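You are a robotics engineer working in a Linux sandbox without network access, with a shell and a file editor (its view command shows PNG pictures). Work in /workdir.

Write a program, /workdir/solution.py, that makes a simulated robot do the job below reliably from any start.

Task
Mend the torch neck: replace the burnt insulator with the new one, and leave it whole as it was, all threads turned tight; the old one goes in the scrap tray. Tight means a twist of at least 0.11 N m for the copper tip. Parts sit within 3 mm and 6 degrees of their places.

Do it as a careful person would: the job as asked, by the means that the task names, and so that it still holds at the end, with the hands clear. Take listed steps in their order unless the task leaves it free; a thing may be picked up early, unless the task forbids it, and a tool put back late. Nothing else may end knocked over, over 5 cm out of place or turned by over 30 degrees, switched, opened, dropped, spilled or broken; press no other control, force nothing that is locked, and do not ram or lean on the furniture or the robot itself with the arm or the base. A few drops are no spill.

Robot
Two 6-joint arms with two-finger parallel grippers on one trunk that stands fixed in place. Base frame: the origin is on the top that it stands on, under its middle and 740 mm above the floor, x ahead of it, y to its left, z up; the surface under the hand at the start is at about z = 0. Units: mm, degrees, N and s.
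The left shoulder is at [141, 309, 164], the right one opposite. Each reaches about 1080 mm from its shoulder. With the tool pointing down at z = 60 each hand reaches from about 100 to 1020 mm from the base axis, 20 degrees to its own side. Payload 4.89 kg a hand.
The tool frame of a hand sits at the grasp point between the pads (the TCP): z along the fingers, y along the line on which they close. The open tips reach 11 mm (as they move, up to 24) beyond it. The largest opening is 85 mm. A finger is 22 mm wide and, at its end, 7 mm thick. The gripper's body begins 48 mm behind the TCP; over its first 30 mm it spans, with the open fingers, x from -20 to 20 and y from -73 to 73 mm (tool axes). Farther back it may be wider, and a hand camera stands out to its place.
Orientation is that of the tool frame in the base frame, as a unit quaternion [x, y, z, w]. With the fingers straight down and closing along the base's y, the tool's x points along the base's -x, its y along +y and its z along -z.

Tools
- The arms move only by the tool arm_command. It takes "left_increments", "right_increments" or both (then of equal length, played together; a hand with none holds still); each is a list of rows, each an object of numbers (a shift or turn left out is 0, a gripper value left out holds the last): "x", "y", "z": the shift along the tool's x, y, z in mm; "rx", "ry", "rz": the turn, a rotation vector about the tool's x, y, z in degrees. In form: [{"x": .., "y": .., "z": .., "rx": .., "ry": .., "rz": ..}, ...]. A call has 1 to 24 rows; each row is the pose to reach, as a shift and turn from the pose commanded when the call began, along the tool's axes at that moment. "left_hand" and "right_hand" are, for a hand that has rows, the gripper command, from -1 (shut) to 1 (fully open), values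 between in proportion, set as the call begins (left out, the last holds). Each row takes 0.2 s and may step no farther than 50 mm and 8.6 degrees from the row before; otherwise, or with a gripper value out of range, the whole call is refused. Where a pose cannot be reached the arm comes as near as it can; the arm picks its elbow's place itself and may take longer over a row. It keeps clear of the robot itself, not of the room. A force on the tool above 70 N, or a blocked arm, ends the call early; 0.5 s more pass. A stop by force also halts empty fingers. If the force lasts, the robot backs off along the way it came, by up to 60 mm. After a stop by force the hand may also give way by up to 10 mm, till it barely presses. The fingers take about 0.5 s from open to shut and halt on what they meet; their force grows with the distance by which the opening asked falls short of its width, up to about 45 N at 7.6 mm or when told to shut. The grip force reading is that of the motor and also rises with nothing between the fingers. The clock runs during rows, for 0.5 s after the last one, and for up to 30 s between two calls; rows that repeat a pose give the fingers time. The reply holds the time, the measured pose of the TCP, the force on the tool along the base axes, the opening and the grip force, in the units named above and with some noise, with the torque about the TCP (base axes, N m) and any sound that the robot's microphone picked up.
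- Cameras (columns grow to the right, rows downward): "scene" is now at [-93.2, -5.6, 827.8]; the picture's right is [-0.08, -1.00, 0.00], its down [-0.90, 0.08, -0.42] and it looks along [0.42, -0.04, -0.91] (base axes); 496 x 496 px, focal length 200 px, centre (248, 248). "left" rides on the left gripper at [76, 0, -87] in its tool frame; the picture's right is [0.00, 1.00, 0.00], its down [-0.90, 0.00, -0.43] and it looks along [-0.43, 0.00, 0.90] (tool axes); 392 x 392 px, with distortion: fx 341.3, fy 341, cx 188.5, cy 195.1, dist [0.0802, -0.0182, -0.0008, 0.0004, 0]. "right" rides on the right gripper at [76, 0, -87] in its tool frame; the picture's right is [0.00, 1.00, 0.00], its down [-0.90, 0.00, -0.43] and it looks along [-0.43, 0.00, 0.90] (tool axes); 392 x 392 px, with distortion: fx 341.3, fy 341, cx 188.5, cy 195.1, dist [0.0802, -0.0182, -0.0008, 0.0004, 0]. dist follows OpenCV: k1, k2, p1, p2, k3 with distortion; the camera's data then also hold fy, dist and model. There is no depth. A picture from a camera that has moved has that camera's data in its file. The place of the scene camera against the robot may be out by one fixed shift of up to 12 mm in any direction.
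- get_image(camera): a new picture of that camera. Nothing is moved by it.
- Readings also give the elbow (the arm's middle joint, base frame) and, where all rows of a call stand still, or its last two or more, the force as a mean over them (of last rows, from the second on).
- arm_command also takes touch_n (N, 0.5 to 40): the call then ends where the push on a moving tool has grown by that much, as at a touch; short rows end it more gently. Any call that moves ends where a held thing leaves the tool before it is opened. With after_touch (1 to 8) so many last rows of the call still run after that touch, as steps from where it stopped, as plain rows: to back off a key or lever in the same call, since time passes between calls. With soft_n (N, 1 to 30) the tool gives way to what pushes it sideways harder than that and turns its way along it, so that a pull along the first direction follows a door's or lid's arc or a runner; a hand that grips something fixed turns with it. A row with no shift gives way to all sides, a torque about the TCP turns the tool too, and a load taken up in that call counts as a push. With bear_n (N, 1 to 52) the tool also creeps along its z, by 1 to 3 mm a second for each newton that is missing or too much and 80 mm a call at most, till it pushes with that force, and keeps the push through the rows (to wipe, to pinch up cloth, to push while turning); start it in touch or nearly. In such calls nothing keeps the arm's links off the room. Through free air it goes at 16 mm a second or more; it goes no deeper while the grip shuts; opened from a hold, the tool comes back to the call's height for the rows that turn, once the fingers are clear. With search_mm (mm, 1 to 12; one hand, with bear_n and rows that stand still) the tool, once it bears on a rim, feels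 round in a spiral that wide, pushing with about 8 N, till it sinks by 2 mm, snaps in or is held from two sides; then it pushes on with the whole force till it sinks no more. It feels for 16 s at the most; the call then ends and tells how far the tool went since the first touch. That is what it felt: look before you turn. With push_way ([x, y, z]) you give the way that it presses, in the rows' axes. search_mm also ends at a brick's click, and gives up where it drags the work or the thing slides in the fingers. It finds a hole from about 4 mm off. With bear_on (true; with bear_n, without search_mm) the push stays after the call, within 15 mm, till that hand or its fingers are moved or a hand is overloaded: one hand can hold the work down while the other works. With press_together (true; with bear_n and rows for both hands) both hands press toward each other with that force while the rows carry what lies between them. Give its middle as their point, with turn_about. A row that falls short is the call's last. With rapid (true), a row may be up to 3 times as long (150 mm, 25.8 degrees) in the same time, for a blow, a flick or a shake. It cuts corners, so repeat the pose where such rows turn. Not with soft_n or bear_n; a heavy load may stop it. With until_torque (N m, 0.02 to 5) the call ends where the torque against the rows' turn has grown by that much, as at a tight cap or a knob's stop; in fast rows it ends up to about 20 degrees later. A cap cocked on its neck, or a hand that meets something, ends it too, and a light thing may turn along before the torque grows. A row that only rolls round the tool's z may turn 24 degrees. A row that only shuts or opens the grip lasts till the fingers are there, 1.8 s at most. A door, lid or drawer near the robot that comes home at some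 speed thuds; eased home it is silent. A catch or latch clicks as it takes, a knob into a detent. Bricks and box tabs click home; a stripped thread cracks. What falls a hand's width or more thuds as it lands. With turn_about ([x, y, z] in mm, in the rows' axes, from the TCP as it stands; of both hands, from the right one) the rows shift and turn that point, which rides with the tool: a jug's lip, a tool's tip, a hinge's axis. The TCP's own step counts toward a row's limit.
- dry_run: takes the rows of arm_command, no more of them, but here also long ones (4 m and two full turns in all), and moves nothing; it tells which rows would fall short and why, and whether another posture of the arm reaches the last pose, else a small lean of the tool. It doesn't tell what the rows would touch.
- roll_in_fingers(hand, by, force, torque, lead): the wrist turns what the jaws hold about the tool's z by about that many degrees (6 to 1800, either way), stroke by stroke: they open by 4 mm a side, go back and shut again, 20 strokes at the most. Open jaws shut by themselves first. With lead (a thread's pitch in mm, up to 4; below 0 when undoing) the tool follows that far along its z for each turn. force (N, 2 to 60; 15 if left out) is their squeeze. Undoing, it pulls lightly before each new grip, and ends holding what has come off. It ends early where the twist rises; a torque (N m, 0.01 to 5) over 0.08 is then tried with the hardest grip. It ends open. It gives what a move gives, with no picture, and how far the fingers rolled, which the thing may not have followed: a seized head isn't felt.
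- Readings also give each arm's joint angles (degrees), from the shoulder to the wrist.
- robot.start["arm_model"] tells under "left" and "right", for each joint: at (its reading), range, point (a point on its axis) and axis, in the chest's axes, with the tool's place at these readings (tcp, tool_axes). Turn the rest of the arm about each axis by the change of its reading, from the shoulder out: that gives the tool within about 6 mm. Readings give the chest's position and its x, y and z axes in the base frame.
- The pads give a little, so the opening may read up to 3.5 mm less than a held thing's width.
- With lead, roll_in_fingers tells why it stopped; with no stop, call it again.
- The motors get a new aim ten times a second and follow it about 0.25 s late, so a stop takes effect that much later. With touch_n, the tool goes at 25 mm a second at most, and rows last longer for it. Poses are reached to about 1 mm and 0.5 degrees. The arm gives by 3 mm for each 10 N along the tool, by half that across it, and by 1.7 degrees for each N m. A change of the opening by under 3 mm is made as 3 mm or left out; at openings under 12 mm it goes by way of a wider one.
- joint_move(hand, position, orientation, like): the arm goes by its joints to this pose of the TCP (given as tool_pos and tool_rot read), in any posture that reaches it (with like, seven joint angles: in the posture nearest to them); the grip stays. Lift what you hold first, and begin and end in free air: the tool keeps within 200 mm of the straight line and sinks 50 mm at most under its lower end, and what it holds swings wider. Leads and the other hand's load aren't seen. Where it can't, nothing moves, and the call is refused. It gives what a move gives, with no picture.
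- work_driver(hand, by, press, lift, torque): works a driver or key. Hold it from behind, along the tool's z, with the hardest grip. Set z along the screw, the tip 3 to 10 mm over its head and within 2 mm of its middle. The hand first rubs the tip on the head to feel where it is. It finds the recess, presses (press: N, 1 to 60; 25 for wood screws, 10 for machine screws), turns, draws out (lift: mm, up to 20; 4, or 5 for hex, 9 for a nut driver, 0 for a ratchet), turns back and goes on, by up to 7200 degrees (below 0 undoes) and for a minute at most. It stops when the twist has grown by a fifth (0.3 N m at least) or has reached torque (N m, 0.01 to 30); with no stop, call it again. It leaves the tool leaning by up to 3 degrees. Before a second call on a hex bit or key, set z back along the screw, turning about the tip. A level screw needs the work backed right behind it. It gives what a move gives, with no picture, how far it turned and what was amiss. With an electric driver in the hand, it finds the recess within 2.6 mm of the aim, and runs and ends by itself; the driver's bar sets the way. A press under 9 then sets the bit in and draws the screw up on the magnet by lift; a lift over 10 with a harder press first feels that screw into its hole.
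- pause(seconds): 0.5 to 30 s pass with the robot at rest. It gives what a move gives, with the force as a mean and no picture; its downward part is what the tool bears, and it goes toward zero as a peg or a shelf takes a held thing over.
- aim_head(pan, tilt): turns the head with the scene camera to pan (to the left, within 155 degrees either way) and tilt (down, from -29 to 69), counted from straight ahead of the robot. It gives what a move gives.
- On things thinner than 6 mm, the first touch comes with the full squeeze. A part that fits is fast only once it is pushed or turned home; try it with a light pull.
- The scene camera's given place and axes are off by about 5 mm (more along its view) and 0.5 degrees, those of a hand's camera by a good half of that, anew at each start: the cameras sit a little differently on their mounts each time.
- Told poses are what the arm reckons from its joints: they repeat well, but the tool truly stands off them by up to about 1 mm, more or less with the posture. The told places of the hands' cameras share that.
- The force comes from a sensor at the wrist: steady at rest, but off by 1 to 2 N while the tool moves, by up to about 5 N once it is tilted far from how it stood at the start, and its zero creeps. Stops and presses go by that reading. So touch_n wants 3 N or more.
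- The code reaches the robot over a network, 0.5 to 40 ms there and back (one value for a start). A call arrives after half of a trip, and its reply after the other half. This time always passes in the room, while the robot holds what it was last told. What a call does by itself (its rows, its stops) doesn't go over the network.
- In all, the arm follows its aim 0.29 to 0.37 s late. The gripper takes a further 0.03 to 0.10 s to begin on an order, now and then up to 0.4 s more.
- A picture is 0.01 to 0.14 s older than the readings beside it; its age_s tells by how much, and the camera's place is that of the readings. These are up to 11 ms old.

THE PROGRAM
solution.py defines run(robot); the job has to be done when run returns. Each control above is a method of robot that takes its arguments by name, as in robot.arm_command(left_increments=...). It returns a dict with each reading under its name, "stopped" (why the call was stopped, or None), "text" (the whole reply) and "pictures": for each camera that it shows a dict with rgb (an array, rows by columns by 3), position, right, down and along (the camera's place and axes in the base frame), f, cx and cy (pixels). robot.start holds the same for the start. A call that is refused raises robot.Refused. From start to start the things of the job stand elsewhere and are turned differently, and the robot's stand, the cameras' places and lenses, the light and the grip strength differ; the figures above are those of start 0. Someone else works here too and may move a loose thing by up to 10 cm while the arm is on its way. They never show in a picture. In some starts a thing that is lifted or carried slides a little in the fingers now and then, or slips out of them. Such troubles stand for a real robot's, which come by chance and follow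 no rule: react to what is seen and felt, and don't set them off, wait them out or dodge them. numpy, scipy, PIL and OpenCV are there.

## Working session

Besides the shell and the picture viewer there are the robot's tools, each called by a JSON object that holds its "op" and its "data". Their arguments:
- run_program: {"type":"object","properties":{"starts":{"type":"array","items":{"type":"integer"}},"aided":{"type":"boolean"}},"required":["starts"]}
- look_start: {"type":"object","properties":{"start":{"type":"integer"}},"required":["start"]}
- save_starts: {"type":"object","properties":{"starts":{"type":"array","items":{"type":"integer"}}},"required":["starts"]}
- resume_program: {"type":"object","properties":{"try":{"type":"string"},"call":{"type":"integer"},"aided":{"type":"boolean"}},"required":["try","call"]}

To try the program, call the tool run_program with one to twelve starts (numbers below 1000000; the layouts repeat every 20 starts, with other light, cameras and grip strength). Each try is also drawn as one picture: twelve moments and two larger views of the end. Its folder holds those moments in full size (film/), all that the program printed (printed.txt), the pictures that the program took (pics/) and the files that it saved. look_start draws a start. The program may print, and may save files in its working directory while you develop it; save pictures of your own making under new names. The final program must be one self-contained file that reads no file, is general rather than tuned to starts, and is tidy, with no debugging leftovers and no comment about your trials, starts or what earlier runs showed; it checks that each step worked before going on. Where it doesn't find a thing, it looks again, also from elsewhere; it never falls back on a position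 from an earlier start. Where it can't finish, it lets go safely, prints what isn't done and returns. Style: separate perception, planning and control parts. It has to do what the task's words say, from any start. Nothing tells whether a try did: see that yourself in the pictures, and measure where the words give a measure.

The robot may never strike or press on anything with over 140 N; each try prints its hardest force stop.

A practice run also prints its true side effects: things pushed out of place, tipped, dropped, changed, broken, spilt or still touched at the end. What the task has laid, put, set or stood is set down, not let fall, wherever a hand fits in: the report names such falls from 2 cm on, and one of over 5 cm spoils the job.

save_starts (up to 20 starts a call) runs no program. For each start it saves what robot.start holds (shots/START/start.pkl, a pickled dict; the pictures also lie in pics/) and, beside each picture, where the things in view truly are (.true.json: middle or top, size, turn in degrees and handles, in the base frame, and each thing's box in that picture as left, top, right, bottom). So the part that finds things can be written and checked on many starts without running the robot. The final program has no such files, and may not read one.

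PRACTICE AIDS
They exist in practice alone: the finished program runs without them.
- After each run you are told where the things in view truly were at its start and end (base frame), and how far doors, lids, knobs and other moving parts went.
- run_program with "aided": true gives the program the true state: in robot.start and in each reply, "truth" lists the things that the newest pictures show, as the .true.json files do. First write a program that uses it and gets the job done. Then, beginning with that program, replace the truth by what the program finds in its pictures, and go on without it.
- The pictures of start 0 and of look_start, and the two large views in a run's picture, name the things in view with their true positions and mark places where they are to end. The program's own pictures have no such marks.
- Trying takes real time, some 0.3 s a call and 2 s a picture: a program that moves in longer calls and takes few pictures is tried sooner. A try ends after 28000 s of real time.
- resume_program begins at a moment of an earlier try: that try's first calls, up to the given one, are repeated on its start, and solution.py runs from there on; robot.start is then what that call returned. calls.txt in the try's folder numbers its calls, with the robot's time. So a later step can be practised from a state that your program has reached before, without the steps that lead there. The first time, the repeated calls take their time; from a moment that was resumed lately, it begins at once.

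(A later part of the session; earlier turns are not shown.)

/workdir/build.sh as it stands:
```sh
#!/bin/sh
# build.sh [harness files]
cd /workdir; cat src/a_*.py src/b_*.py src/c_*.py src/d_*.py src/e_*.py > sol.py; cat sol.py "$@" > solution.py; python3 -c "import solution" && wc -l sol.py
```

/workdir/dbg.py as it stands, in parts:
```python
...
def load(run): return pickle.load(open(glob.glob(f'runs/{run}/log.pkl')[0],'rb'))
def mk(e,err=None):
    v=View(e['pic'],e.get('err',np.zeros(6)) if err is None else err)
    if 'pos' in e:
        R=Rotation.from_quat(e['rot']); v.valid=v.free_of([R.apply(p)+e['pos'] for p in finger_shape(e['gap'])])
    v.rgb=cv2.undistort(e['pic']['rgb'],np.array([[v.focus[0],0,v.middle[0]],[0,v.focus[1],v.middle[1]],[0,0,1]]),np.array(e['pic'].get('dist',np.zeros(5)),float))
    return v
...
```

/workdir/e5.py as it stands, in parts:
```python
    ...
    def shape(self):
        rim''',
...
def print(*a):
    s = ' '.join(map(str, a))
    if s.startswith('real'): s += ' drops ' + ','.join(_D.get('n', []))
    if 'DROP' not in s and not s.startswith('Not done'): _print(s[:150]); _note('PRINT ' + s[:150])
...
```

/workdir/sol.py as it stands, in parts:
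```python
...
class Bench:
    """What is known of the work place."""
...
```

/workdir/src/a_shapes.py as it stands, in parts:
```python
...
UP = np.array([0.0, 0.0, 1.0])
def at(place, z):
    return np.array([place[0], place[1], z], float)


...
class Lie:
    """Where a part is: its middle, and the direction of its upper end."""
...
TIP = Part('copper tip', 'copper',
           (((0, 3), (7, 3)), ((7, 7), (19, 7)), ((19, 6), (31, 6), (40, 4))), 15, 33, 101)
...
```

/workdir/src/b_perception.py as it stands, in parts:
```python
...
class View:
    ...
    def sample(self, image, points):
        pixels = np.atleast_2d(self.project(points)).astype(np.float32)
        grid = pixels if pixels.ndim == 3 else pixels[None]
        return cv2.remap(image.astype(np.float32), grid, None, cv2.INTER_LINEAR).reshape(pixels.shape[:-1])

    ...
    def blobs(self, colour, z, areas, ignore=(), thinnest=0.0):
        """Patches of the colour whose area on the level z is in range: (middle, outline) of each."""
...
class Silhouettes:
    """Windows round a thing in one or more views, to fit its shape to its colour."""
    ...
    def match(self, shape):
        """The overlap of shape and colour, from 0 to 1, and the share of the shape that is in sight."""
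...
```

```bash
cd /workdir && cat src/e_job.py
```

```text
# =============================================================================
# The job
# =============================================================================

TIGHT = 0.11
STROKE = 300.0
STROKE_LEAD = THREAD_PITCH * STROKE / 360


class Mender:
    def __init__(self, robot):
        self.robot = robot
        self.left, self.right = Hand(robot, 'left'), Hand(robot, 'right')
        self.hand = self.right
        self.bench = Bench()
        self.lost_at = None

    @property
    def plan(self):
        return Planner(self.bench, self.hand)

    def steps(self):
        return [('finding the things', self.look_round),
                ('taking off the nozzle', lambda: self.bring(NOZZLE, self.park)),
                ('unscrewing the tip', lambda: self.bring(TIP, self.park)),
                ('taking off the diffuser', lambda: self.bring(DIFFUSER, self.park)),
                ('scrapping the burnt insulator', lambda: self.bring(BURNT, self.put_in_tray)),
                ('fitting the new insulator', lambda: self.bring(FRESH, self.slide_on)),
                ('fitting the diffuser', lambda: self.bring(DIFFUSER, self.slide_on)),
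                ('screwing the tip in tight', lambda: self.bring(TIP, self.screw_in)),
                ('pushing the nozzle on', lambda: self.bring(NOZZLE, self.push_on)),
                ('checking the scrap tray', self.check_tray)]

    def travel(self, goal, gap=None):
        """Go to the goal, with the fingers gap apart or as they are; whether there was a way."""
        hand = self.hand
        if gap is not None and abs(gap - hand.gap) < 2:
            gap = None
        route = self.plan.route(goal, gap or hand.gap)
        if route:
            hand.move(*route, gap=gap, settle=2, shift=26.0 if hand.load else 45.0)
        return route is not None

    def go_above(self, grasp, gap=None):
        if grasp is None or not self.travel(grasp.above, gap):
            raise Trouble('there is no free way for the hand')

    def views_from(self, poses, gap=None):
        return (self.hand.look() for pose in poses if self.travel(pose, gap))

    # ---- finding things

    def look_round(self):
        self.left.stow()
        self.hand.move(self.hand.pose.at_height(420), gap=85)
        self.measure_neck(self.spot_stand())
        bench = self.bench
        bench.lies = {part: bench.seated(part) for part in (BURNT, DIFFUSER, TIP, NOZZLE)}
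        self.hand.move(self.hand.pose.at_height(SURVEY_HEIGHT))
        for view in self.views_from(self.plan.lookouts(), 85):
            bench.survey.append(view)
            if len(bench.survey) >= 3 and not self.read_survey():
                return
        raise Trouble('not found: ' + ', '.join(self.read_survey()))

    def spot_stand(self):
        """The stand's rough place, from the head or else from the raised hand."""
        for pan in (0, 20, -20):
            self.robot.aim_head(pan=pan, tilt=69)
            place = find_stand(View(self.robot.get_image(camera='scene')['pictures']['scene']))
            if place is not None:
                return place
        for y in (0, 200, -200):
            self.hand.move(Pose(np.array([260.0, y, 420])), settle=2)
            place = find_stand(self.hand.look())
            if place is not None:
                return place
        raise Trouble('the stand with the neck was not found')

    def measure_neck(self, rough):
        """Look at the nozzle's mouth from all round: that gives the neck's axis and the camera's true pose."""
        hand = self.hand
        hand.move(Pose(at(rough, 420)))
        for yaws in ((0, 90, -90, 0), (45, 135, -45, 0)):
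            views, mouths = [], []
            for z, yaw in zip((290, 190, 190, 190), yaws):
                hand.move(Pose(at(rough, z), hand.pose.yaw), Pose(at(rough, z), yaw), settle=3)
                view = hand.look()
                mouth = find_mouth(view, rough, 8 if mouths else 30)
                if mouth is not None:
                    views.append(view)
                    mouths.append(mouth)
                    rough = mouths[0]
            result = calibrate(views, mouths) if len(views) == 4 else None
            if result:
                hand.mount_error, self.bench.neck = result
                self.bench.stand = np.append(self.bench.neck, find_stand_turn(views, self.bench.neck))
                return
        raise Trouble('the nozzle was not found on the neck')

    def read_survey(self):
        """Fill in the bench from the survey; returns what is still missing."""
        bench, views = self.bench, self.bench.survey
        bench.leaflet = find_block(views, LEAFLET, 'white', 60, (8000, 400000), 0.5, (bench.neck, 550))
        bench.tray = find_block(views, TRAY, 'red', 14, (2000, 25000), 0.7)
        bench.rack = find_rack(views)
        for view in views:
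            lie = find_part([view], FRESH, bench.lookalikes(FRESH), bench.floor_at)
            if lie and lie.upright:
                bench.lies[FRESH] = lie
                break
        found = (('the scrap tray', bench.tray), ('the rack', bench.rack), ('the new insulator', bench.lies.get(FRESH)))
        return [name for name, thing in found if thing is None]

    def find_tray(self):
        """Look for the tray from above, where it last stood and then elsewhere; returns the view that shows it."""
        bench = self.bench
        for view in self.views_from([Pose(at(bench.tray, 220), self.hand.pose.yaw)] + self.plan.lookouts(bench.tray)):
            spot = find_block([view], TRAY, 'red', 14, (2000, 25000), 0.7)
            if spot is not None:
                bench.tray = spot
                return view
        raise Trouble('the scrap tray was not found')

    def search(self, part, near):
        """Yields places where the part seems to be, looking from ever more poses."""
        bench = self.bench
        for view in self.views_from(self.plan.lookouts(near), 85):
            ignore = bench.lookalikes(part)
            lie = find_on_neck(view, part, bench.neck, ignore) or find_part([view], part, ignore, bench.floor_at)
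            if lie:
                yield lie

    def look_closely(self, guess):
        """The part as seen from just above the guess, or None."""
        bench, part = self.bench, guess.part
        if guess.upright:
            grasp = self.plan.choose(grasps_from_above(guess), part, seen=guess.centre)
            poses = [Pose(guess.top + UP * 46, (grasp or self.hand).pose.yaw)]
            views = list(self.views_from(poses, grasp.gap if grasp else 85))
        else:
            poses, views = [], []
            for _ in range(2):
                ways = [Grasp(Pose(guess.centre + UP * rise, yaw), 65, 85) for yaw in YAWS for rise in (85, 150)
                        if all(100 < abs(yaw - pose.yaw) < 260 for pose in poses)]
                best = self.plan.choose(ways, part, 11.5, guess.centre)
                if best:
                    poses.append(best.pose)
                    views += self.views_from([best.pose], 85)
        if not views:
            return None
        if bench.on_neck(guess):
            return find_on_neck(views[0], part, bench.neck, bench.lookalikes(part))
        return find_by_bore(views[0], guess, 10) or \
            find_part(views, part, bench.lookalikes(part), bench.floor_at, (guess.centre, 130))

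    def sight(self, part):
        """Find a part for certain: where it was left, or wherever it has got to."""
        last = self.bench.lies.pop(part, None)
        for guess in chain([last] if last else [], self.search(part, last.centre if last else self.lost_at)):
            for _ in range(3):
                found = self.look_closely(guess)
                if found is None:
                    break
                if apart(found.centre, guess.centre) < 10 and found.upright == guess.upright:
                    self.bench.lies[part] = found
                    return found
                guess = found
        raise Trouble('the %s was not found' % part.name)

    # ---- taking parts

    def bring(self, part, deliver):
        """Take the part and deliver it; what slips out or does not stay is taken again."""
        setbacks = 0
        for _ in range(8):
            try:
                self.fetch(part)
                if deliver(part):
                    return
            except Slipped as slip:
                self.note_loss(part, slip)
            except Trouble as trouble:
                setbacks += 1
                if setbacks == 3:
                    raise
                print('Trying again, since %s.' % trouble)
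                self.hands_clear()
                if part not in self.bench.lies or self.bench.lies[part].centre[1] > 250:
                    self.retrieve_with_left(part)
        raise Trouble('the %s did not get to its place' % part.name)

    def note_loss(self, part, slip):
        print('Looking for it, since %s.' % slip)
        self.hand.load, self.lost_at = None, self.hand.place
        self.bench.lies.pop(part, None)
        self.hand.move(self.hand.pose.shifted(UP * 40), settle=5)

    def retrieve_with_left(self, part):
        """Let the left hand bring back a part that has rolled beyond the right one's reach."""
        if not self.travel(Pose(np.array([300.0, -280.0, 400.0]))):
            return
        self.hand = self.left
        try:
            self.fetch(part)
            self.park(part)
        except Slipped as slip:
            self.note_loss(part, slip)
        except Trouble as trouble:
            print('The left hand gives up: %s.' % trouble)
        self.hands_clear()
        self.left.stow()
        self.hand = self.right

    def fetch(self, part):
        """Ends with the part in the hand: upright, unless it is scrap."""
        bench, missed = self.bench, None
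        for attempt in range(8):
            lie = bench.lies.get(part)
            if attempt or lie is None or not bench.on_neck(lie):
                lie = self.sight(part)
            if bench.on_neck(lie):
                if self.unscrew(lie) if part is TIP else self.lift_off(lie):
                    return
            elif lie.upright or part is BURNT:
                unmoved = missed is not None and apart(missed.centre, lie.centre) < 2
                grasp = self.plan.choose(grasps_from_above(lie), part, seen=lie.centre)
                if self.take(lie, grasp, look=lie.upright and not unmoved):
                    return
                missed = lie
            else:
                self.stand_up(lie)
        raise Trouble('the %s could not be picked up' % part.name)

    def take(self, lie, grasp, look=False):
        """Lower the open hand round a part and grip it; whether it is held. With look, see first that it has not moved."""
        bench, hand = self.bench, self.hand
        self.go_above(grasp, grasp and grasp.gap)
        if hand.feel_down(grasp.pose.place[2], 5):
            hand.move(hand.pose.shifted(UP))
        if hand.place[2] < grasp.pose.place[2] + 4:
            hand.centre_on(grasp.pose.place)
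            now = find_again(hand.look(), lie, bench.lookalikes(lie.part)) if look else lie
            if now and apart(now.centre, lie.centre) < 3.5:
                if hand.grip(lie, grasp.width):
                    del bench.lies[lie.part]
                    return True
                hand.set_gap(grasp.gap)
        hand.move(grasp.above)
        return False

    def lift_off(self, lie):
        """Draw the nozzle or a ring straight up off the neck."""
        if not self.take(lie, self.plan.choose(grasps_from_above(lie), lie.part)):
            return False
        top = max([POST_TOP] + [other.top[2] for other in self.bench.lies.values() if self.bench.on_neck(other)])
        self.hand.move(self.hand.pose.shifted(UP * 24), shift=6.0)
        self.hand.move(self.hand.pose.at_height(self.level_for(top + 12)), shift=26.0)
        return True

    def unscrew(self, lie):
        hand = self.hand
        self.go_above(Grasp(Pose(lie.top + UP * 38, hand.pose.yaw), TIP.width, hand.gap))
        first = hand.unwound_yaw - STROKE / 2
        if not self.take(lie, grasp_of(lie, Pose(lie.foot + UP * TIP.hold, first), TIP.width, 10)):
            return False
        place = hand.pose.place
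        for _ in range(12):
            place = place + UP * STROKE_LEAD
            hand.move(Pose(place, first + STROKE), gap=0)
            if not hand.holds_fast():
                hand.move(hand.pose.at_height(POST_TOP + 14 + TIP.hold))
                return True
            self.wind_back(Pose(place, first))
        raise Trouble('the tip does not come off its thread')

    def wind_back(self, pose):
        """Let go of the tip on its thread and turn the open hand back for the next stroke."""
        hand = self.hand
        load, hand.load = hand.load, None
        hand.move(Pose(pose.place, hand.pose.yaw), pose, gap=TIP.width + 9, settle=1)
        hand.load = load

    def stand_up(self, lie):
        """Stand a lying part on its foot, or first lay it where the hand has room for that."""
        part, hand = lie.part, self.hand
        level = abs(lie.axis[2]) < 0.12 and lie.centre[2] < part.width / 2 + 4
        flat = Lie(part, at(lie.centre, part.width / 2), heading(bearing(lie.axis)))
        grasp = self.plan.choose(leaning_grasps(flat), part, 5) if level else None
        if grasp:
            if self.take(flat, grasp):
                tilt = dict(LEANS)[grasp.pose.tilt]
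                if Pose(np.zeros(3), 0, tilt).holding(hand.load).axis[2] < 0:
                    hand.load.axis = -hand.load.axis
                self.set_down(self.plan.free_placing(lie.centre, tilt))
        elif self.take(lie, self.plan.choose(grasps_from_above(lie), part, seen=lie.centre)):
            self.set_down(self.plan.roomy_placing(lie.centre))

    # ---- putting parts down; each of these tells whether the part is seen where it belongs

    def hover(self, way):
        self.go_above(way)
        self.hand.centre_on(way.pose.place)

    def resting_lie(self, floor):
        """The load as it rests on the level floor."""
        lie = self.hand.load_lie()
        lie = Lie(lie.part, lie.centre, UP) if lie.upright else lie
        return Lie(lie.part, at(lie.centre, floor + lie.height / 2), lie.axis)

    def release(self, lie):
        """Open the fingers and rise till the camera sees the whole part."""
        self.hand.let_go()
        self.bench.lies[lie.part] = lie
        self.hand.move(self.hand.pose.at_height(lie.centre[2] + lie.height / 2 + 46), settle=2)

    def set_down(self, way):
        self.hover(way)
        self.hand.feel_down(way.pose.place[2] - 8)
        self.release(self.resting_lie(0.0))

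    def park(self, part):
        self.set_down(self.plan.free_placing(self.bench.neck))
        return find_again(self.hand.look(), self.bench.lies[part], self.bench.lookalikes(part)) is not None

    def put_in_tray(self, part):
        bench, hand = self.bench, self.hand
        for _ in range(4):
            way = self.plan.placing(at(bench.tray, TRAY_FLOOR), rise=40)
            self.go_above(way)
            hand.feel_down(way.pose.place[2] - 8)
            low = hand.place[2] < way.pose.place[2] + 12
            if low and colour_share(hand.look(), 'red', circle(at(hand.place, TRAY_FLOOR), UP, 24)) > 0.7:
                self.release(self.resting_lie(TRAY_FLOOR))
                return self.scrap_in_tray()
            hand.move(way.above)
            self.find_tray()
        raise Trouble('the scrap tray does not stay in its place')

    def scrap_in_tray(self):
        bench = self.bench
        view = self.find_tray()
        lie = find_part([view], BURNT, bench.lookalikes(BURNT), bench.floor_at, (bench.tray, 80))
        if lie:
            bench.lies[BURNT] = lie
        return lie is not None and bench.in_tray(lie.centre, 5)

    def check_tray(self):
        if not self.scrap_in_tray() and not self.bench.in_tray(self.sight(BURNT).centre, 5):
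            self.bring(BURNT, self.put_in_tray)

    def over_neck(self, z):
        """Bring the upright load's foot over the neck's axis, a little above z."""
        self.hover(self.plan.placing(at(self.bench.neck, z), least=-10))

    def foot_height(self):
        return self.hand.load_lie().foot[2]

    def level_for(self, z):
        """The height of the tool at which the load's foot is at z."""
        return self.hand.place[2] + z - self.foot_height()

    def slide_on(self, part):
        """Lower a ring over the post, feeling for the way in where it meets the rim."""
        hand = self.hand
        for _ in range(3):
            self.over_neck(POST_TOP)
            hand.feel_down(self.level_for(part.seat - 6))
            if self.foot_height() > part.seat + 5:
                hand.feel_for_hole()
                hand.feel_down(self.level_for(part.seat - 6))
            if self.foot_height() < part.seat + 10:
                self.release(self.bench.seated(part))
                return self.is_seated(part)
            hand.move(hand.pose.at_height(self.level_for(POST_TOP + 14)))
        return self.put_aside(part)

    def put_aside(self, part):
        """Set down a part that does not go on, so as to grip it anew."""
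        self.park(part)
        return False

    def is_seated(self, part):
        lie = find_on_neck(self.hand.look(), part, self.bench.neck, [])
        if lie is None:
            del self.bench.lies[part]
        elif lie.foot[2] > part.seat + 3.5:
            self.bench.lies[part] = lie
        return lie is not None and lie.foot[2] <= part.seat + 3.5

    def screw_in(self, part):
        self.over_neck(POST_TOP)
        first = self.hand.unwound_yaw + STROKE / 2
        self.catch_thread(first)
        self.run_down(first)
        self.release(self.bench.seated(part))
        return self.is_seated(part)

    def catch_thread(self, first):
        """Set the tip on the neck and give it its first turn."""
        hand = self.hand
        for attempt in range(4):
            pose = pose_resting(hand.load, at(self.bench.neck, POST_TOP), first)
            hand.move(Pose(hand.pose.place, first), pose.shifted(UP * 14), settle=2)
            hand.centre_on(pose.place)
            hand.feel_down(pose.place[2] - 7)
            if attempt:
                hand.feel_for_hole()
            pressed = Pose(hand.pose.place - 0.8 * UP, first)
            hand.move(pressed, Pose(pressed.place - UP * STROKE_LEAD, first - STROKE))
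            if hand.holds_fast():
                return
            hand.move(hand.pose.shifted(UP * 8))
        raise Trouble('the tip does not catch its thread')

    def run_down(self, first):
        """Turn the tip down its thread, stroke by stroke, till it is tight."""
        hand, home = self.hand, TIP.seat + TIP.hold
        self.wind_back(Pose(at(self.bench.neck, POST_TOP + TIP.hold - 2), first))
        hand.centre_on(self.bench.neck)
        place = hand.pose.place
        for _ in range(12):
            place = at(place, max(home, place[2] - STROKE_LEAD))
            stopped = hand.move(Pose(place, first - STROKE), gap=0, until_torque=1.5 * TIGHT)
            if (stopped or hand.twist > TIGHT / 2) and self.tighten(Pose(place, first)):
                return
            self.wind_back(Pose(place, first))
        raise Trouble('the tip does not come tight')

    def tighten(self, start):
        """Turn on slowly with the hardest grip; whether the measured twist stays above the mark."""
        hand, twists = self.hand, []
        self.wind_back(start)
        zero = hand.twist
        for turn in np.arange(30, STROKE + 1, 30):
            hand.move(Pose(start.place, start.yaw - turn), gap=None if twists else 0, roll=6.0)
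            twists.append(hand.twist - zero)
            if len(twists) >= 4 and not TIGHT / 2 < np.mean(twists[-4:]) < 1.4 * TIGHT:
                break
        return np.mean(twists[-4:]) > TIGHT

    def push_on(self, part):
        hand, bench, top = self.hand, self.bench, TIP.seat + TIP.length
        for _ in range(3):
            self.over_neck(top)
            hand.feel_down(self.level_for(part.seat - 6), 5)
            if self.foot_height() > part.seat + 13:
                hand.feel_for_hole()
            if self.foot_height() < part.seat + 24:
                hand.feel_down(self.level_for(part.seat - 16), 22)
                if hand.resists_tug():
                    break
            hand.move(hand.pose.at_height(self.level_for(top + 14)), shift=15.0)
        else:
            return self.put_aside(part)
        self.release(bench.seated(part))
        height = mouth_height(hand.look(), bench.neck)
        if height is None:
            del bench.lies[part]
            return False
        bench.lies[part] = Lie.standing(part, at(bench.neck, height - part.length))
        return abs(height - part.seat - part.length) < 2.5

    def hands_clear(self):
        """Set down what is still held, and raise the open hand."""
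        hand = self.hand
        try:
            if hand.load:
                if apart(hand.place, self.bench.neck) > 8 or self.foot_height() > POST_TOP + 2:
                    self.set_down(self.plan.free_placing(hand.place, hand.pose.tilt))
                else:
                    self.release(hand.load_lie())
        except (Trouble, self.robot.Refused):
            load, hand.load = hand.load, None
            if load:
                hand.feel_down(10)
                hand.let_go()
        high = hand.pose.at_height(max(320, hand.place[2]))
        hand.move(high, Pose(high.place, high.yaw))


def run(robot):
    mender = Mender(robot)
    steps = mender.steps()
    for index, (name, step) in enumerate(steps):
        try:
            step()
        except (Trouble, robot.Refused) as trouble:
            print('Stopped at %s: %s.' % (name, trouble))
            print('Not done: %s.' % '; '.join(left for left, _ in steps[index:]))
            break
    else:
        print('The neck is mended and the burnt insulator lies in the scrap tray.')
    try:
        mender.hands_clear()
    except (Trouble, robot.Refused) as trouble:
        print('The hand could not be raised: %s.' % trouble)
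```

```bash
cd /workdir && cat src/z_trace.py src/x_drop.py ev.py t8.py ed.py show.py where.py tr.sh; ls runs | tail -30
```

```text
# ---- practice harness (not part of the final program)
import pickle as _pk, time as _tm, traceback as _tb
np.set_printoptions(precision=1, suppress=True)
_run = run
_T = []; _LOG = []; _S = dict(depth=0, robot=None, hand=None, truth={})
def _fmt(x):
    if isinstance(x, Lie): return '<%s %s %s>' % (x.part.name.split()[-1] if x.part is not BURNT else 'burnt', x.centre, 'up' if x.upright else 'lying %.0f slope %.0f' % (bearing(x.axis), np.degrees(np.arcsin(x.axis[2]))))
    if isinstance(x, Pose): return '<%s y%.0f t%.0f>' % (x.place, x.yaw, x.tilt)
    if isinstance(x, Grasp): return 'G%s w%.0f g%.0f' % (_fmt(x.pose), x.width, x.gap)
    if isinstance(x, Part): return x.name
    if isinstance(x, (float, np.floating)): return '%.2f' % x
    if isinstance(x, np.ndarray): return str(x)
    if isinstance(x, (bool, np.bool_, int, type(None))): return str(x)
    if isinstance(x, str): return x[:90]
    if isinstance(x, tuple) and len(x) < 3: return '(' + ','.join(map(_fmt, x)) + ')'
    return '.'
def _note(s): _T.append('%6.1f %s%s' % (_S['hand'].reading['time'] if _S['hand'] else 0, ' ' * _S['depth'], s))
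def _wrap(f, name, after=None, enter=True):
    def g(*a, **k):
        args = ','.join(x for x in map(_fmt, a) if x != '.')
        if enter and name != 'search': _note('%s(%s)' % (name, args))
        _S['depth'] += 1; t = _tm.process_time()
        try: r = f(*a, **k)
        finally: _S['depth'] -= 1
        t = _tm.process_time() - t
        if name == 'find_by_bore' and _S['depth'] and _S.get('in'): return r
        if name != 'search' and (r is not None or not enter and name not in ('find_on_neck', 'find_by_bore')): _note('%s%s -> %s %s%s' % (name, '' if enter else '(%s)' % args, _fmt(r), after(r, *a) if after else '', ' cpu %.1f' % t if t > 1 and not enter else ''))
        return r
    return g
def _state(r, h, *a): return 'at %s F %s Tz %.2f gap %.1f gf %.0f' % (h.place, h.read('force'), h.read('wrist_torque')[2], h.gap, h.read('gripper_force'))
def _err(r, *a):
    t = r is not None and _S['truth'].get(r.part.name)
    return 'err %s tilt %s yaw %s' % (r.centre - t['centre'], t['tilt'], t['yaw']) if t else ''
for _n in 'bring take unscrew lift_off stand_up sight search set_down park put_in_rack put_in_tray slide_on screw_in run_down push_on scrap_in_tray hands_clear tighten retrieve_with_left'.split():
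    if hasattr(Mender, _n): setattr(Mender, _n, _wrap(getattr(Mender, _n), _n))
for _n in 'feel_down feel_for_hole holds_fast resists_tug grip'.split(): setattr(Hand, _n, _wrap(getattr(Hand, _n), _n, _state, False))
for _n in 'free_placing roomy_placing'.split(): setattr(Planner, _n, _wrap(getattr(Planner, _n), _n, None, False))
for _n in 'find_part find_again find_on_neck find_by_bore'.split(): globals()[_n] = _wrap(globals()[_n], _n, _err, False)
for _n in 'find_block find_rack calibrate mouth_height find_stand find_stand_turn'.split(): globals()[_n] = _wrap(globals()[_n], _n, None, False)
_binit = Bench.__init__
def _bi(b): _binit(b); _S['bench'] = b
Bench.__init__ = _bi
_look = Hand.look
def _lk(h):
    v = _look(h); b = _S.get('bench'); _LOG[-1].update(bench=b and dict(neck=b.neck, stand=b.stand, tray=b.tray, rack=b.rack, leaflet=b.leaflet, lies={p.name: (l.centre, l.axis) for p, l in b.lies.items()})); _LOG[-1].update(pos=h.place, rot=h.rotation.as_quat(), gap=h.gap, err=h.mount_error, time=h.reading['time']); _note('look #%d %s' % (len(_LOG) - 1, _fmt(h.pose))); return v
Hand.look = _lk
_play = Hand.play
def _pl(h, poses, gap=None, **o):
    _S['hand'] = h
    _hook(h, poses, gap, o)
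    try: return _play(h, poses, gap, **o)
    finally:
        ex = [l for l in h.reading['text'].split('\n') if not l.startswith(('left', 'right', 'chest', 'head', 'time', 'truth')) and ('changed by as much' not in l or not _S.setdefault('told', []) and not _S['told'].append(_T.append(l)))]
        if ex or 'until_torque' in o or (h.load and h.load.part is TIP and len(poses) in (5, 6) and gap in (None, 0) and poses[0].yaw != poses[-1].yaw): _note('!! %s %s Tz %.2f' % (' | '.join(ex)[:200], _fmt(h.pose), h.read('wrist_torque')[2]))
Hand.play = _pl
def _hook(h, poses, gap, o): pass
class _Robot:
    def __init__(s, r): s._r = r
    def __getattr__(s, n): return getattr(s._r, n)
    def get_image(s, camera):
        g = s._r.get_image(camera=camera); T = {t['name']: t for t in g.get('truth', [])}; _S['truth'] = T
        _LOG.append(dict(tag=camera, pic=g['pictures'][camera], truth=T)); return g
def run(robot):
    t0 = _tm.time(); _S['robot'] = robot
    try: _main(_Robot(robot))
    except Exception: _T.append(_tb.format_exc()); print("CRASH", _tb.format_exc()[-160:])
    finally:
        open('trace.txt', 'w').write('\n'.join(_T) + '\n'); _pk.dump(_LOG, open('log.pkl', 'wb'))
        print('real %.0f sim %.0f' % (_tm.time() - t0, _S['hand'].reading['time'] if _S['hand'] else 0))
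_main = _run
import random as _rd
_D = dict(phase=None, left=None, rng=None, P=0.5)
_bring = Mender.bring
def _br(self, part, deliver):
    if _D['rng'] is None: _D['rng'] = _rd.Random(int(np.asarray(_S['robot'].start['pictures']['scene']['rgb']).sum()))
    r = _D['rng']; p, d = r.random(), r.uniform(15, 230)
    _D['left'] = d + (40 if deliver.__name__ in ('park', 'put_in_rack', 'put_in_tray') and False else 0) if p < _D['P'] else None
    return _bring(self, part, deliver)
Mender.bring = _br
def _hook(h, poses, gap, o):
    if not h.load or o or gap is not None or _D['left'] is None: return
    last = h.pose
    for k, p in enumerate(poses):
        _D['left'] -= np.linalg.norm(p.place - last.place); last = p
        if _D['left'] < 0: break
    else: return
    _D['left'] = None; load = h.load; h.load = None
    if k: _play(h, poses[:k])
    _play(h, poses[k:k + 3], h.load_width + 6)
    _note('DROP %s at %s' % (load.part.name, _fmt(poses[k]))); h.load = load
    _D.setdefault('n', []).append(load.part.name.split()[-1 if load.part in (TIP, NOZZLE, DIFFUSER) else 0]); raise Slipped('DROP')
_print = print
def print(*a):
    s = ' '.join(map(str, a))
    if s.startswith('real'): s += ' drops ' + ','.join(_D.get('n', []))
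    if 'DROP' not in s and not s.startswith('Not done'): _print(s[:150]); _note('PRINT ' + s[:150])
"""offline find_part evaluation on logged looks"""
from dbg import *
import sys,re,os,collections
PARTS={p.name:p for p in (FRESH,DIFFUSER,BURNT,NOZZLE,TIP)}
def bench_of(e):
    b=Bench(); d=e['bench']
    for k in ('neck','stand','tray','rack','leaflet'): setattr(b,k,d[k])
    b.lies={PARTS[n]:Lie(PARTS[n],c,a) for n,(c,a) in d['lies'].items()}
    return b
from ev import *
for run,P,idx,neck,tray in (('024_start20',BURNT,range(23,35),(155,145),(172,-90,168)),('024_start21',TIP,range(14,22),(205,45),(237,-216,91))):
    l=load(run); b=Bench(); b.neck=np.array(neck,float); b.stand=np.append(b.neck,0); b.tray=np.array(tray,float)
    for i in idx:
        r=find_part([mk(l[i])],P,b.lookalikes(P),b.floor_at); print(run,i,r and (r.centre,r.upright))
def sub(f,*pairs):
    p='/workdir/src/'+f; s=open(p).read()
    for a,b in zip(pairs[::2],pairs[1::2]):
        assert s.count(a)==1,(s.count(a),a)
        s=s.replace(a,b)
    open(p,'w').write(s)
def between(f,a,b,new):
    p='/workdir/src/'+f; s=open(p).read()
    i=s.index(a); j=s.index(b,i+1) if b else len(s)
    open(p,'w').write(s[:i]+new+s[j:])
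from dbg import *
import sys
ims=[];lab=[]
for a in sys.argv[1:]:
    run,idx,name,*col=a.split(':'); l=load(run)
    for i in map(int,idx.split(',')):
        v=mk(l[i]); t=[t for n,t in l[i]['truth'].items() if name in n]
        for im in [v.rgb.copy()]+[grey(v.likeness(c)*(0.4+0.6*v.valid)) for c in col]:
            if t: cv2.circle(im,tuple(map(int,v.project(np.array(t[0]['centre'])))),int(40/v.mm_per_pixel(np.array(t[0]['centre']))),(0,255,0),1)
            ims.append(im); lab.append('%s #%d'%(run[-2:],i))
sheet(ims,'my/a.png',min(4,len(ims)),1,lab)
from dbg import *
import sys,re
for run,name in zip(sys.argv[1::2],sys.argv[2::2]):
    l=load(run); tr=open(f'runs/{run}/trace.txt').read()
    k=max(tr.rfind('DROP'),tr.rfind('left the tool')); first=int(re.search(r'look #(\d+)',tr[k:]).group(1))
    print(run,name,re.search(r'<.*?>',tr[k:]).group(0),'looks',first,'to',len(l)-1); last=None
    for i in range(first,len(l)):
        t=[t for n,t in l[i]['truth'].items() if name in n]
        if t:
            s=(t[0]['centre'],t[0]['tilt'])
            print(' #%d'%i,s if s!=last else '',end=''); last=s
    print()
#!/bin/sh
# tr.sh RUN nlines [skip]: tail of a trace, short
grep -v "search -> \|  *search(\|find_on_neck.*None" runs/$1/trace.txt | sed 's/(right hand)//; s/; the commanded pose.*one//; s/  */ /g; s/copper //; s/ insulator//' | tail -$2 | head -${3:-$2} | cut -c1-165
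019_start14
020_start0
021_start0
022_start1
022_start12
022_start13
022_start15
022_start16
022_start17
022_start18
022_start19
023_start1
023_start15
023_start18
023_start3
023_start4
023_start5
023_start6
023_start7
024_start20
024_start21
024_start22
024_start23
024_start24
024_start25
024_start26
024_start27
024_start28
024_start29
025_start25
```

```bash
cd /workdir && cat dbg.py; cat e6.py | head -30; ls -la e*.py | tail; ./build.sh; python3 t8.py; python3 show.py 024_start21:14,15:tip:copper
```

```text
from data import *; from sol import *
np.set_printoptions(precision=2,suppress=True)
def load(run): return pickle.load(open(glob.glob(f'runs/{run}/log.pkl')[0],'rb'))
def mk(e,err=None):
    v=View(e['pic'],e.get('err',np.zeros(6)) if err is None else err)
    if 'pos' in e:
        R=Rotation.from_quat(e['rot']); v.valid=v.free_of([R.apply(p)+e['pos'] for p in finger_shape(e['gap'])])
    v.rgb=cv2.undistort(e['pic']['rgb'],np.array([[v.focus[0],0,v.middle[0]],[0,v.focus[1],v.middle[1]],[0,0,1]]),np.array(e['pic'].get('dist',np.zeros(5)),float))
    return v
def over(v,shapes,col=(0,255,0)):
    im=v.rgb.copy()
    for s in shapes:
        for p in map(v.in_front,s):
            if len(p): cv2.polylines(im,[cv2.convexHull(np.int32(v.project(p)*16))],True,col,1,cv2.LINE_AA,shift=4)
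    return im
def grey(x): return np.dstack([np.clip(x,0,1)*255]*3).astype(np.uint8)
if __name__=='__main__':
    import sys
    l=load(sys.argv[1]); idx=list(map(int,sys.argv[2].split(','))); V=[mk(l[i]) for i in idx]
    ims=[v.rgb for v in V]; lab=list(idx)
    for c in sys.argv[3:]: ims+=[grey(v.likeness(c)*(0.4+0.6*v.valid)) for v in V]; lab+=[c]*len(V)
    sheet(ims,'my/a.png',min(4,len(V)),1,lab)
import time
def tz(robot,n=6):
    v=[robot.get_image(camera='left')['left_wrist_torque'][2] if 0 else robot.pause(seconds=0.5)['left_wrist_torque'][2] for _ in range(n)]
    return v
def run(robot):
    t0=time.time()
    L=Arm(robot,'left')
    L.go([305,95,134.5]); brief(L,'start'); print(L.last['left_joint angles'])
    print(tz(robot))
    print([robot.pause(seconds=2)['left_wrist_torque'][2] for _ in range(3)])
    L.cmd([{}]*3,grip=-1); brief(L,'grip')
    for i in range(12):
        L.cmd([{'rz':1.5 if i<6 else 3}]*3); brief(L,'turn'); print('   ',L.last['left_joint angles'][-1],tz(robot,2),L.extra()[1:])
        if i%3==2: pt(robot.get_image(camera='left'),['tip'])
    L.cmd([{}]*3,grip=-0.3); brief(L,'open')
    L.go([305,95,200]); L.go([230,210,200],down(0),grip=0.1); goto(L,[230,210,44]); L.cmd([{}]*3,grip=-1); brief(L,'grip')
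    L.go([230,210,200]);L.go([305,95,200]); goto(L,[305,95,190]); L.go([305,95,150],touch_n=4,step=5); brief(L,'on')
    for i in range(19):
        L.cmd([{'z':2}]*3); brief(L,'push'); 
        if L.extra()[1:]: print(L.extra()[1:])
        if L.last['left_force'][2]>25: break
    L.cmd([{'z':-3}]*2)
    L.cmd([{}]*3,grip=0.2); L.go([305,95,200]); pt(robot.get_image(camera='left'))
    print(time.time()-t0)
-rw-r--r-- 1 agent agent  1571 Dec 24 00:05 e1.py
-rw-r--r-- 1 agent agent  8831 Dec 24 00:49 e2.py
-rw-r--r-- 1 agent agent  4508 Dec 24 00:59 e3.py
-rw-r--r-- 1 agent agent  1593 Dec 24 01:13 e4.py
-rw-r--r-- 1 agent agent 29022 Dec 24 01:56 e5.py
-rw-r--r-- 1 agent agent  1263 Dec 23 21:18 e6.py
-rw-r--r-- 1 agent agent   945 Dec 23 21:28 e7.py
-rw-r--r-- 1 agent agent   986 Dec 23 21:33 e8.py
-rw-r--r-- 1 agent agent   356 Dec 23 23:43 ed.py
-rw-r--r-- 1 agent agent   362 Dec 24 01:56 ev.py
1526 sol.py
024_start20 23 None
024_start20 24 (array([236.12, -30.27,   8.  ]), np.True_)
024_start20 25 (array([732.12, 279.59,  11.  ]), np.False_)
024_start20 26 (array([744.62, 259.75,  11.  ]), np.False_)
024_start20 27 (array([235.6 , -29.93,   8.  ]), np.True_)
024_start20 28 (array([235.63, -30.25,   8.  ]), np.True_)
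024_start20 29 (array([236.06, -30.05,   8.  ]), np.True_)
024_start20 30 (array([235.7 , -30.54,   8.  ]), np.True_)
024_start20 31 (array([235.96, -29.84,   8.  ]), np.True_)
024_start20 32 (array([235.73, -29.91,   8.  ]), np.True_)
024_start20 33 (array([235.62, -29.97,   8.  ]), np.True_)
024_start20 34 (array([235.76, -30.73,   8.  ]), np.True_)
024_start21 14 None
024_start21 15 None
024_start21 16 (array([718.31,  73.48,   7.5 ]), np.False_)
024_start21 17 None
024_start21 18 (array([720.44, -69.52,   7.5 ]), np.False_)
024_start21 19 None
024_start21 20 None
024_start21 21 (array([500.95, 216.07,  20.  ]), np.True_)
```

View /workdir/my/a.png

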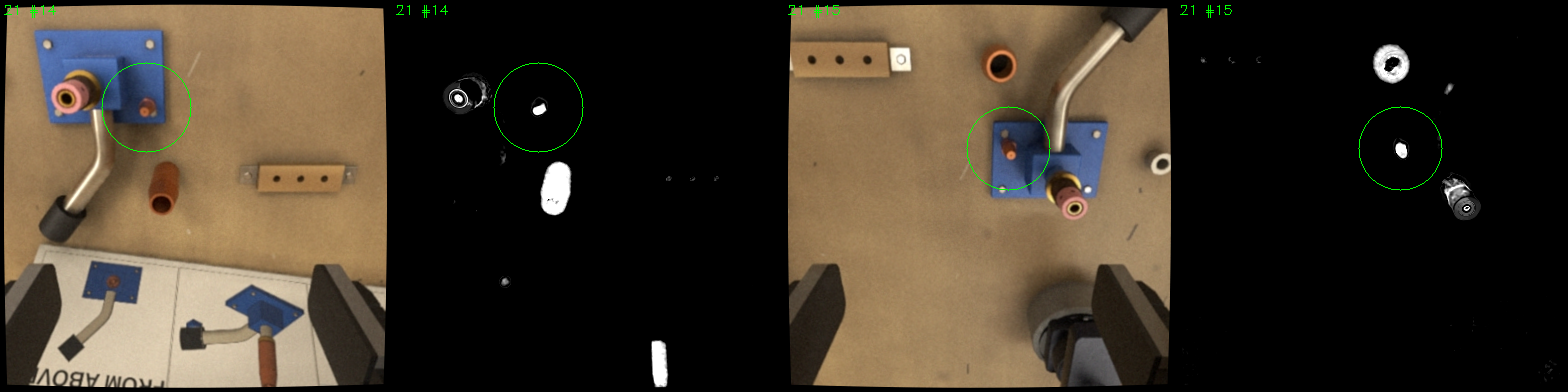

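```bash
cd /workdir && cat > t9.py <<'E'
from ev import *
l=load('024_start21'); b=Bench(); b.neck=np.array((205,45),float); b.stand=np.append(b.neck,0)
for i in (14,15):
    v=mk(l[i]); part=TIP
    t=[t for n,t in l[i]['truth'].items() if 'tip' in n][0]; print(t['centre'])
    for m,o in v.blobs('copper',7.5,(20,2400),[],6):
        print(i,m,cv2.contourArea(np.float32(o[:,:2])))
    lie=Lie(TIP,np.array(t['centre'],float),UP)
    seen=Silhouettes([v],'copper',lie.centre,47,[])
    print(seen.match(lie.shape()), seen.match(lie.shape()[2:]), seen.match(lie.shape()[1:]))
    for h in (8,12,16,20,25,30,35):
        p=lie.foot+UP*h; d=at(v.origin-p,0); d/=np.linalg.norm(d); q=p+d*6.5
        print(h,v.sample(v.tint[...,0],q),v.sample(v.tint[...,1],q),v.sample(v.light,q))
E
python3 t9.py
```

```text
[226.0, 86.0, 28.0]
14 [584.44 232.53   7.5 ] 1658.6430351082236
14 [315.04  96.81   7.5 ] 1481.4612377226586
14 [231.91  83.84   7.5 ] 73.60999661363894
14 [221.19   9.19   7.5 ] 28.908358944514475
(np.float32(0.3527668), np.float64(0.9999999990118578)) (np.float32(0.4687915), np.float64(0.9999999986648865)) (np.float32(0.3527668), np.float64(0.9999999990118578))
8 [0.03] [0.53] [-0.69]
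12 [0.14] [0.43] [-0.63]
16 [0.21] [0.34] [-0.59]
20 [0.26] [0.28] [-0.64]
25 [0.31] [0.23] [-0.75]
30 [0.31] [0.2] [-0.78]
35 [0.32] [0.16] [-0.79]
[226.0, 86.0, 28.0]
15 [174.19  20.49   7.5 ] 94.50516928667639
15 [218.03  83.21   7.5 ] 113.79020778939594
15 [298.38  96.1    7.5 ] 754.4830954656936
(np.float32(0.47312775), np.float64(0.9999999991189427)) (np.float32(0.65889573), np.float64(0.9999999987730062)) (np.float32(0.47312775), np.float64(0.9999999991189427))
8 [0.13] [0.32] [-0.99]
12 [0.22] [0.31] [-1.07]
16 [0.32] [0.27] [-1.14]
20 [0.41] [0.19] [-1.18]
25 [0.41] [0.07] [-1.08]
30 [0.4] [-0.02] [-0.99]
35 [0.42] [-0.12] [-0.96]
```

```bash
cd /workdir && ls shots | head -30; cat shots/3/pics/*scene*.true.json 2>/dev/null | head -c 2500; ls shots/3 shots/3/pics; python3 - <<'E'
import cv2,glob
ims=[cv2.resize(cv2.imread(glob.glob(f'shots/{k}/pics/*scene.png')[0]),None,fx=1.5,fy=1.5,interpolation=cv2.INTER_CUBIC) for k in (3,6)]
import numpy as np
cv2.imwrite('my/a.png',np.hstack(ims))
E
```

```text
0
1
10
11
12
13
14
15
16
17
18
19
2
3
4
5
6
7
8
9
{"time_s": 0.0, "things": [{"name": "copper nozzle", "centre": [305.0, 95.0, 109.0], "size": [28.0, 28.0, 70.0], "yaw": -90.0, "tilt": 0, "foot_top_z": [74.0, 144.0], "box": [252, 214, 259, 227]}, {"name": "neck scrap", "top": [343.0, -68.0, 4.0], "size": [124.0, 94.0], "yaw": -74.0}, {"name": "leaflet", "centre": [526.0, 382.0, 133.0], "size": [420.0, 193.0, 265.0], "yaw": -71.0, "tilt": 0, "foot_top_z": [0.0, 265.0], "box": [173, 129, 253, 200]}, {"name": "scrap tray", "centre": [343.0, -68.0, 14.0], "size": [130.0, 100.0, 28.0], "yaw": -74.0, "tilt": 0, "foot_top_z": [0.0, 28.0], "box": [275, 221, 305, 242]}]}shots/3:
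pics
start.pkl

shots/3/pics:
000_left.json
000_left.png
000_left.true.json
000_right.json
000_right.png
000_right.true.json
000_scene.json
000_scene.png
000_scene.true.json
```

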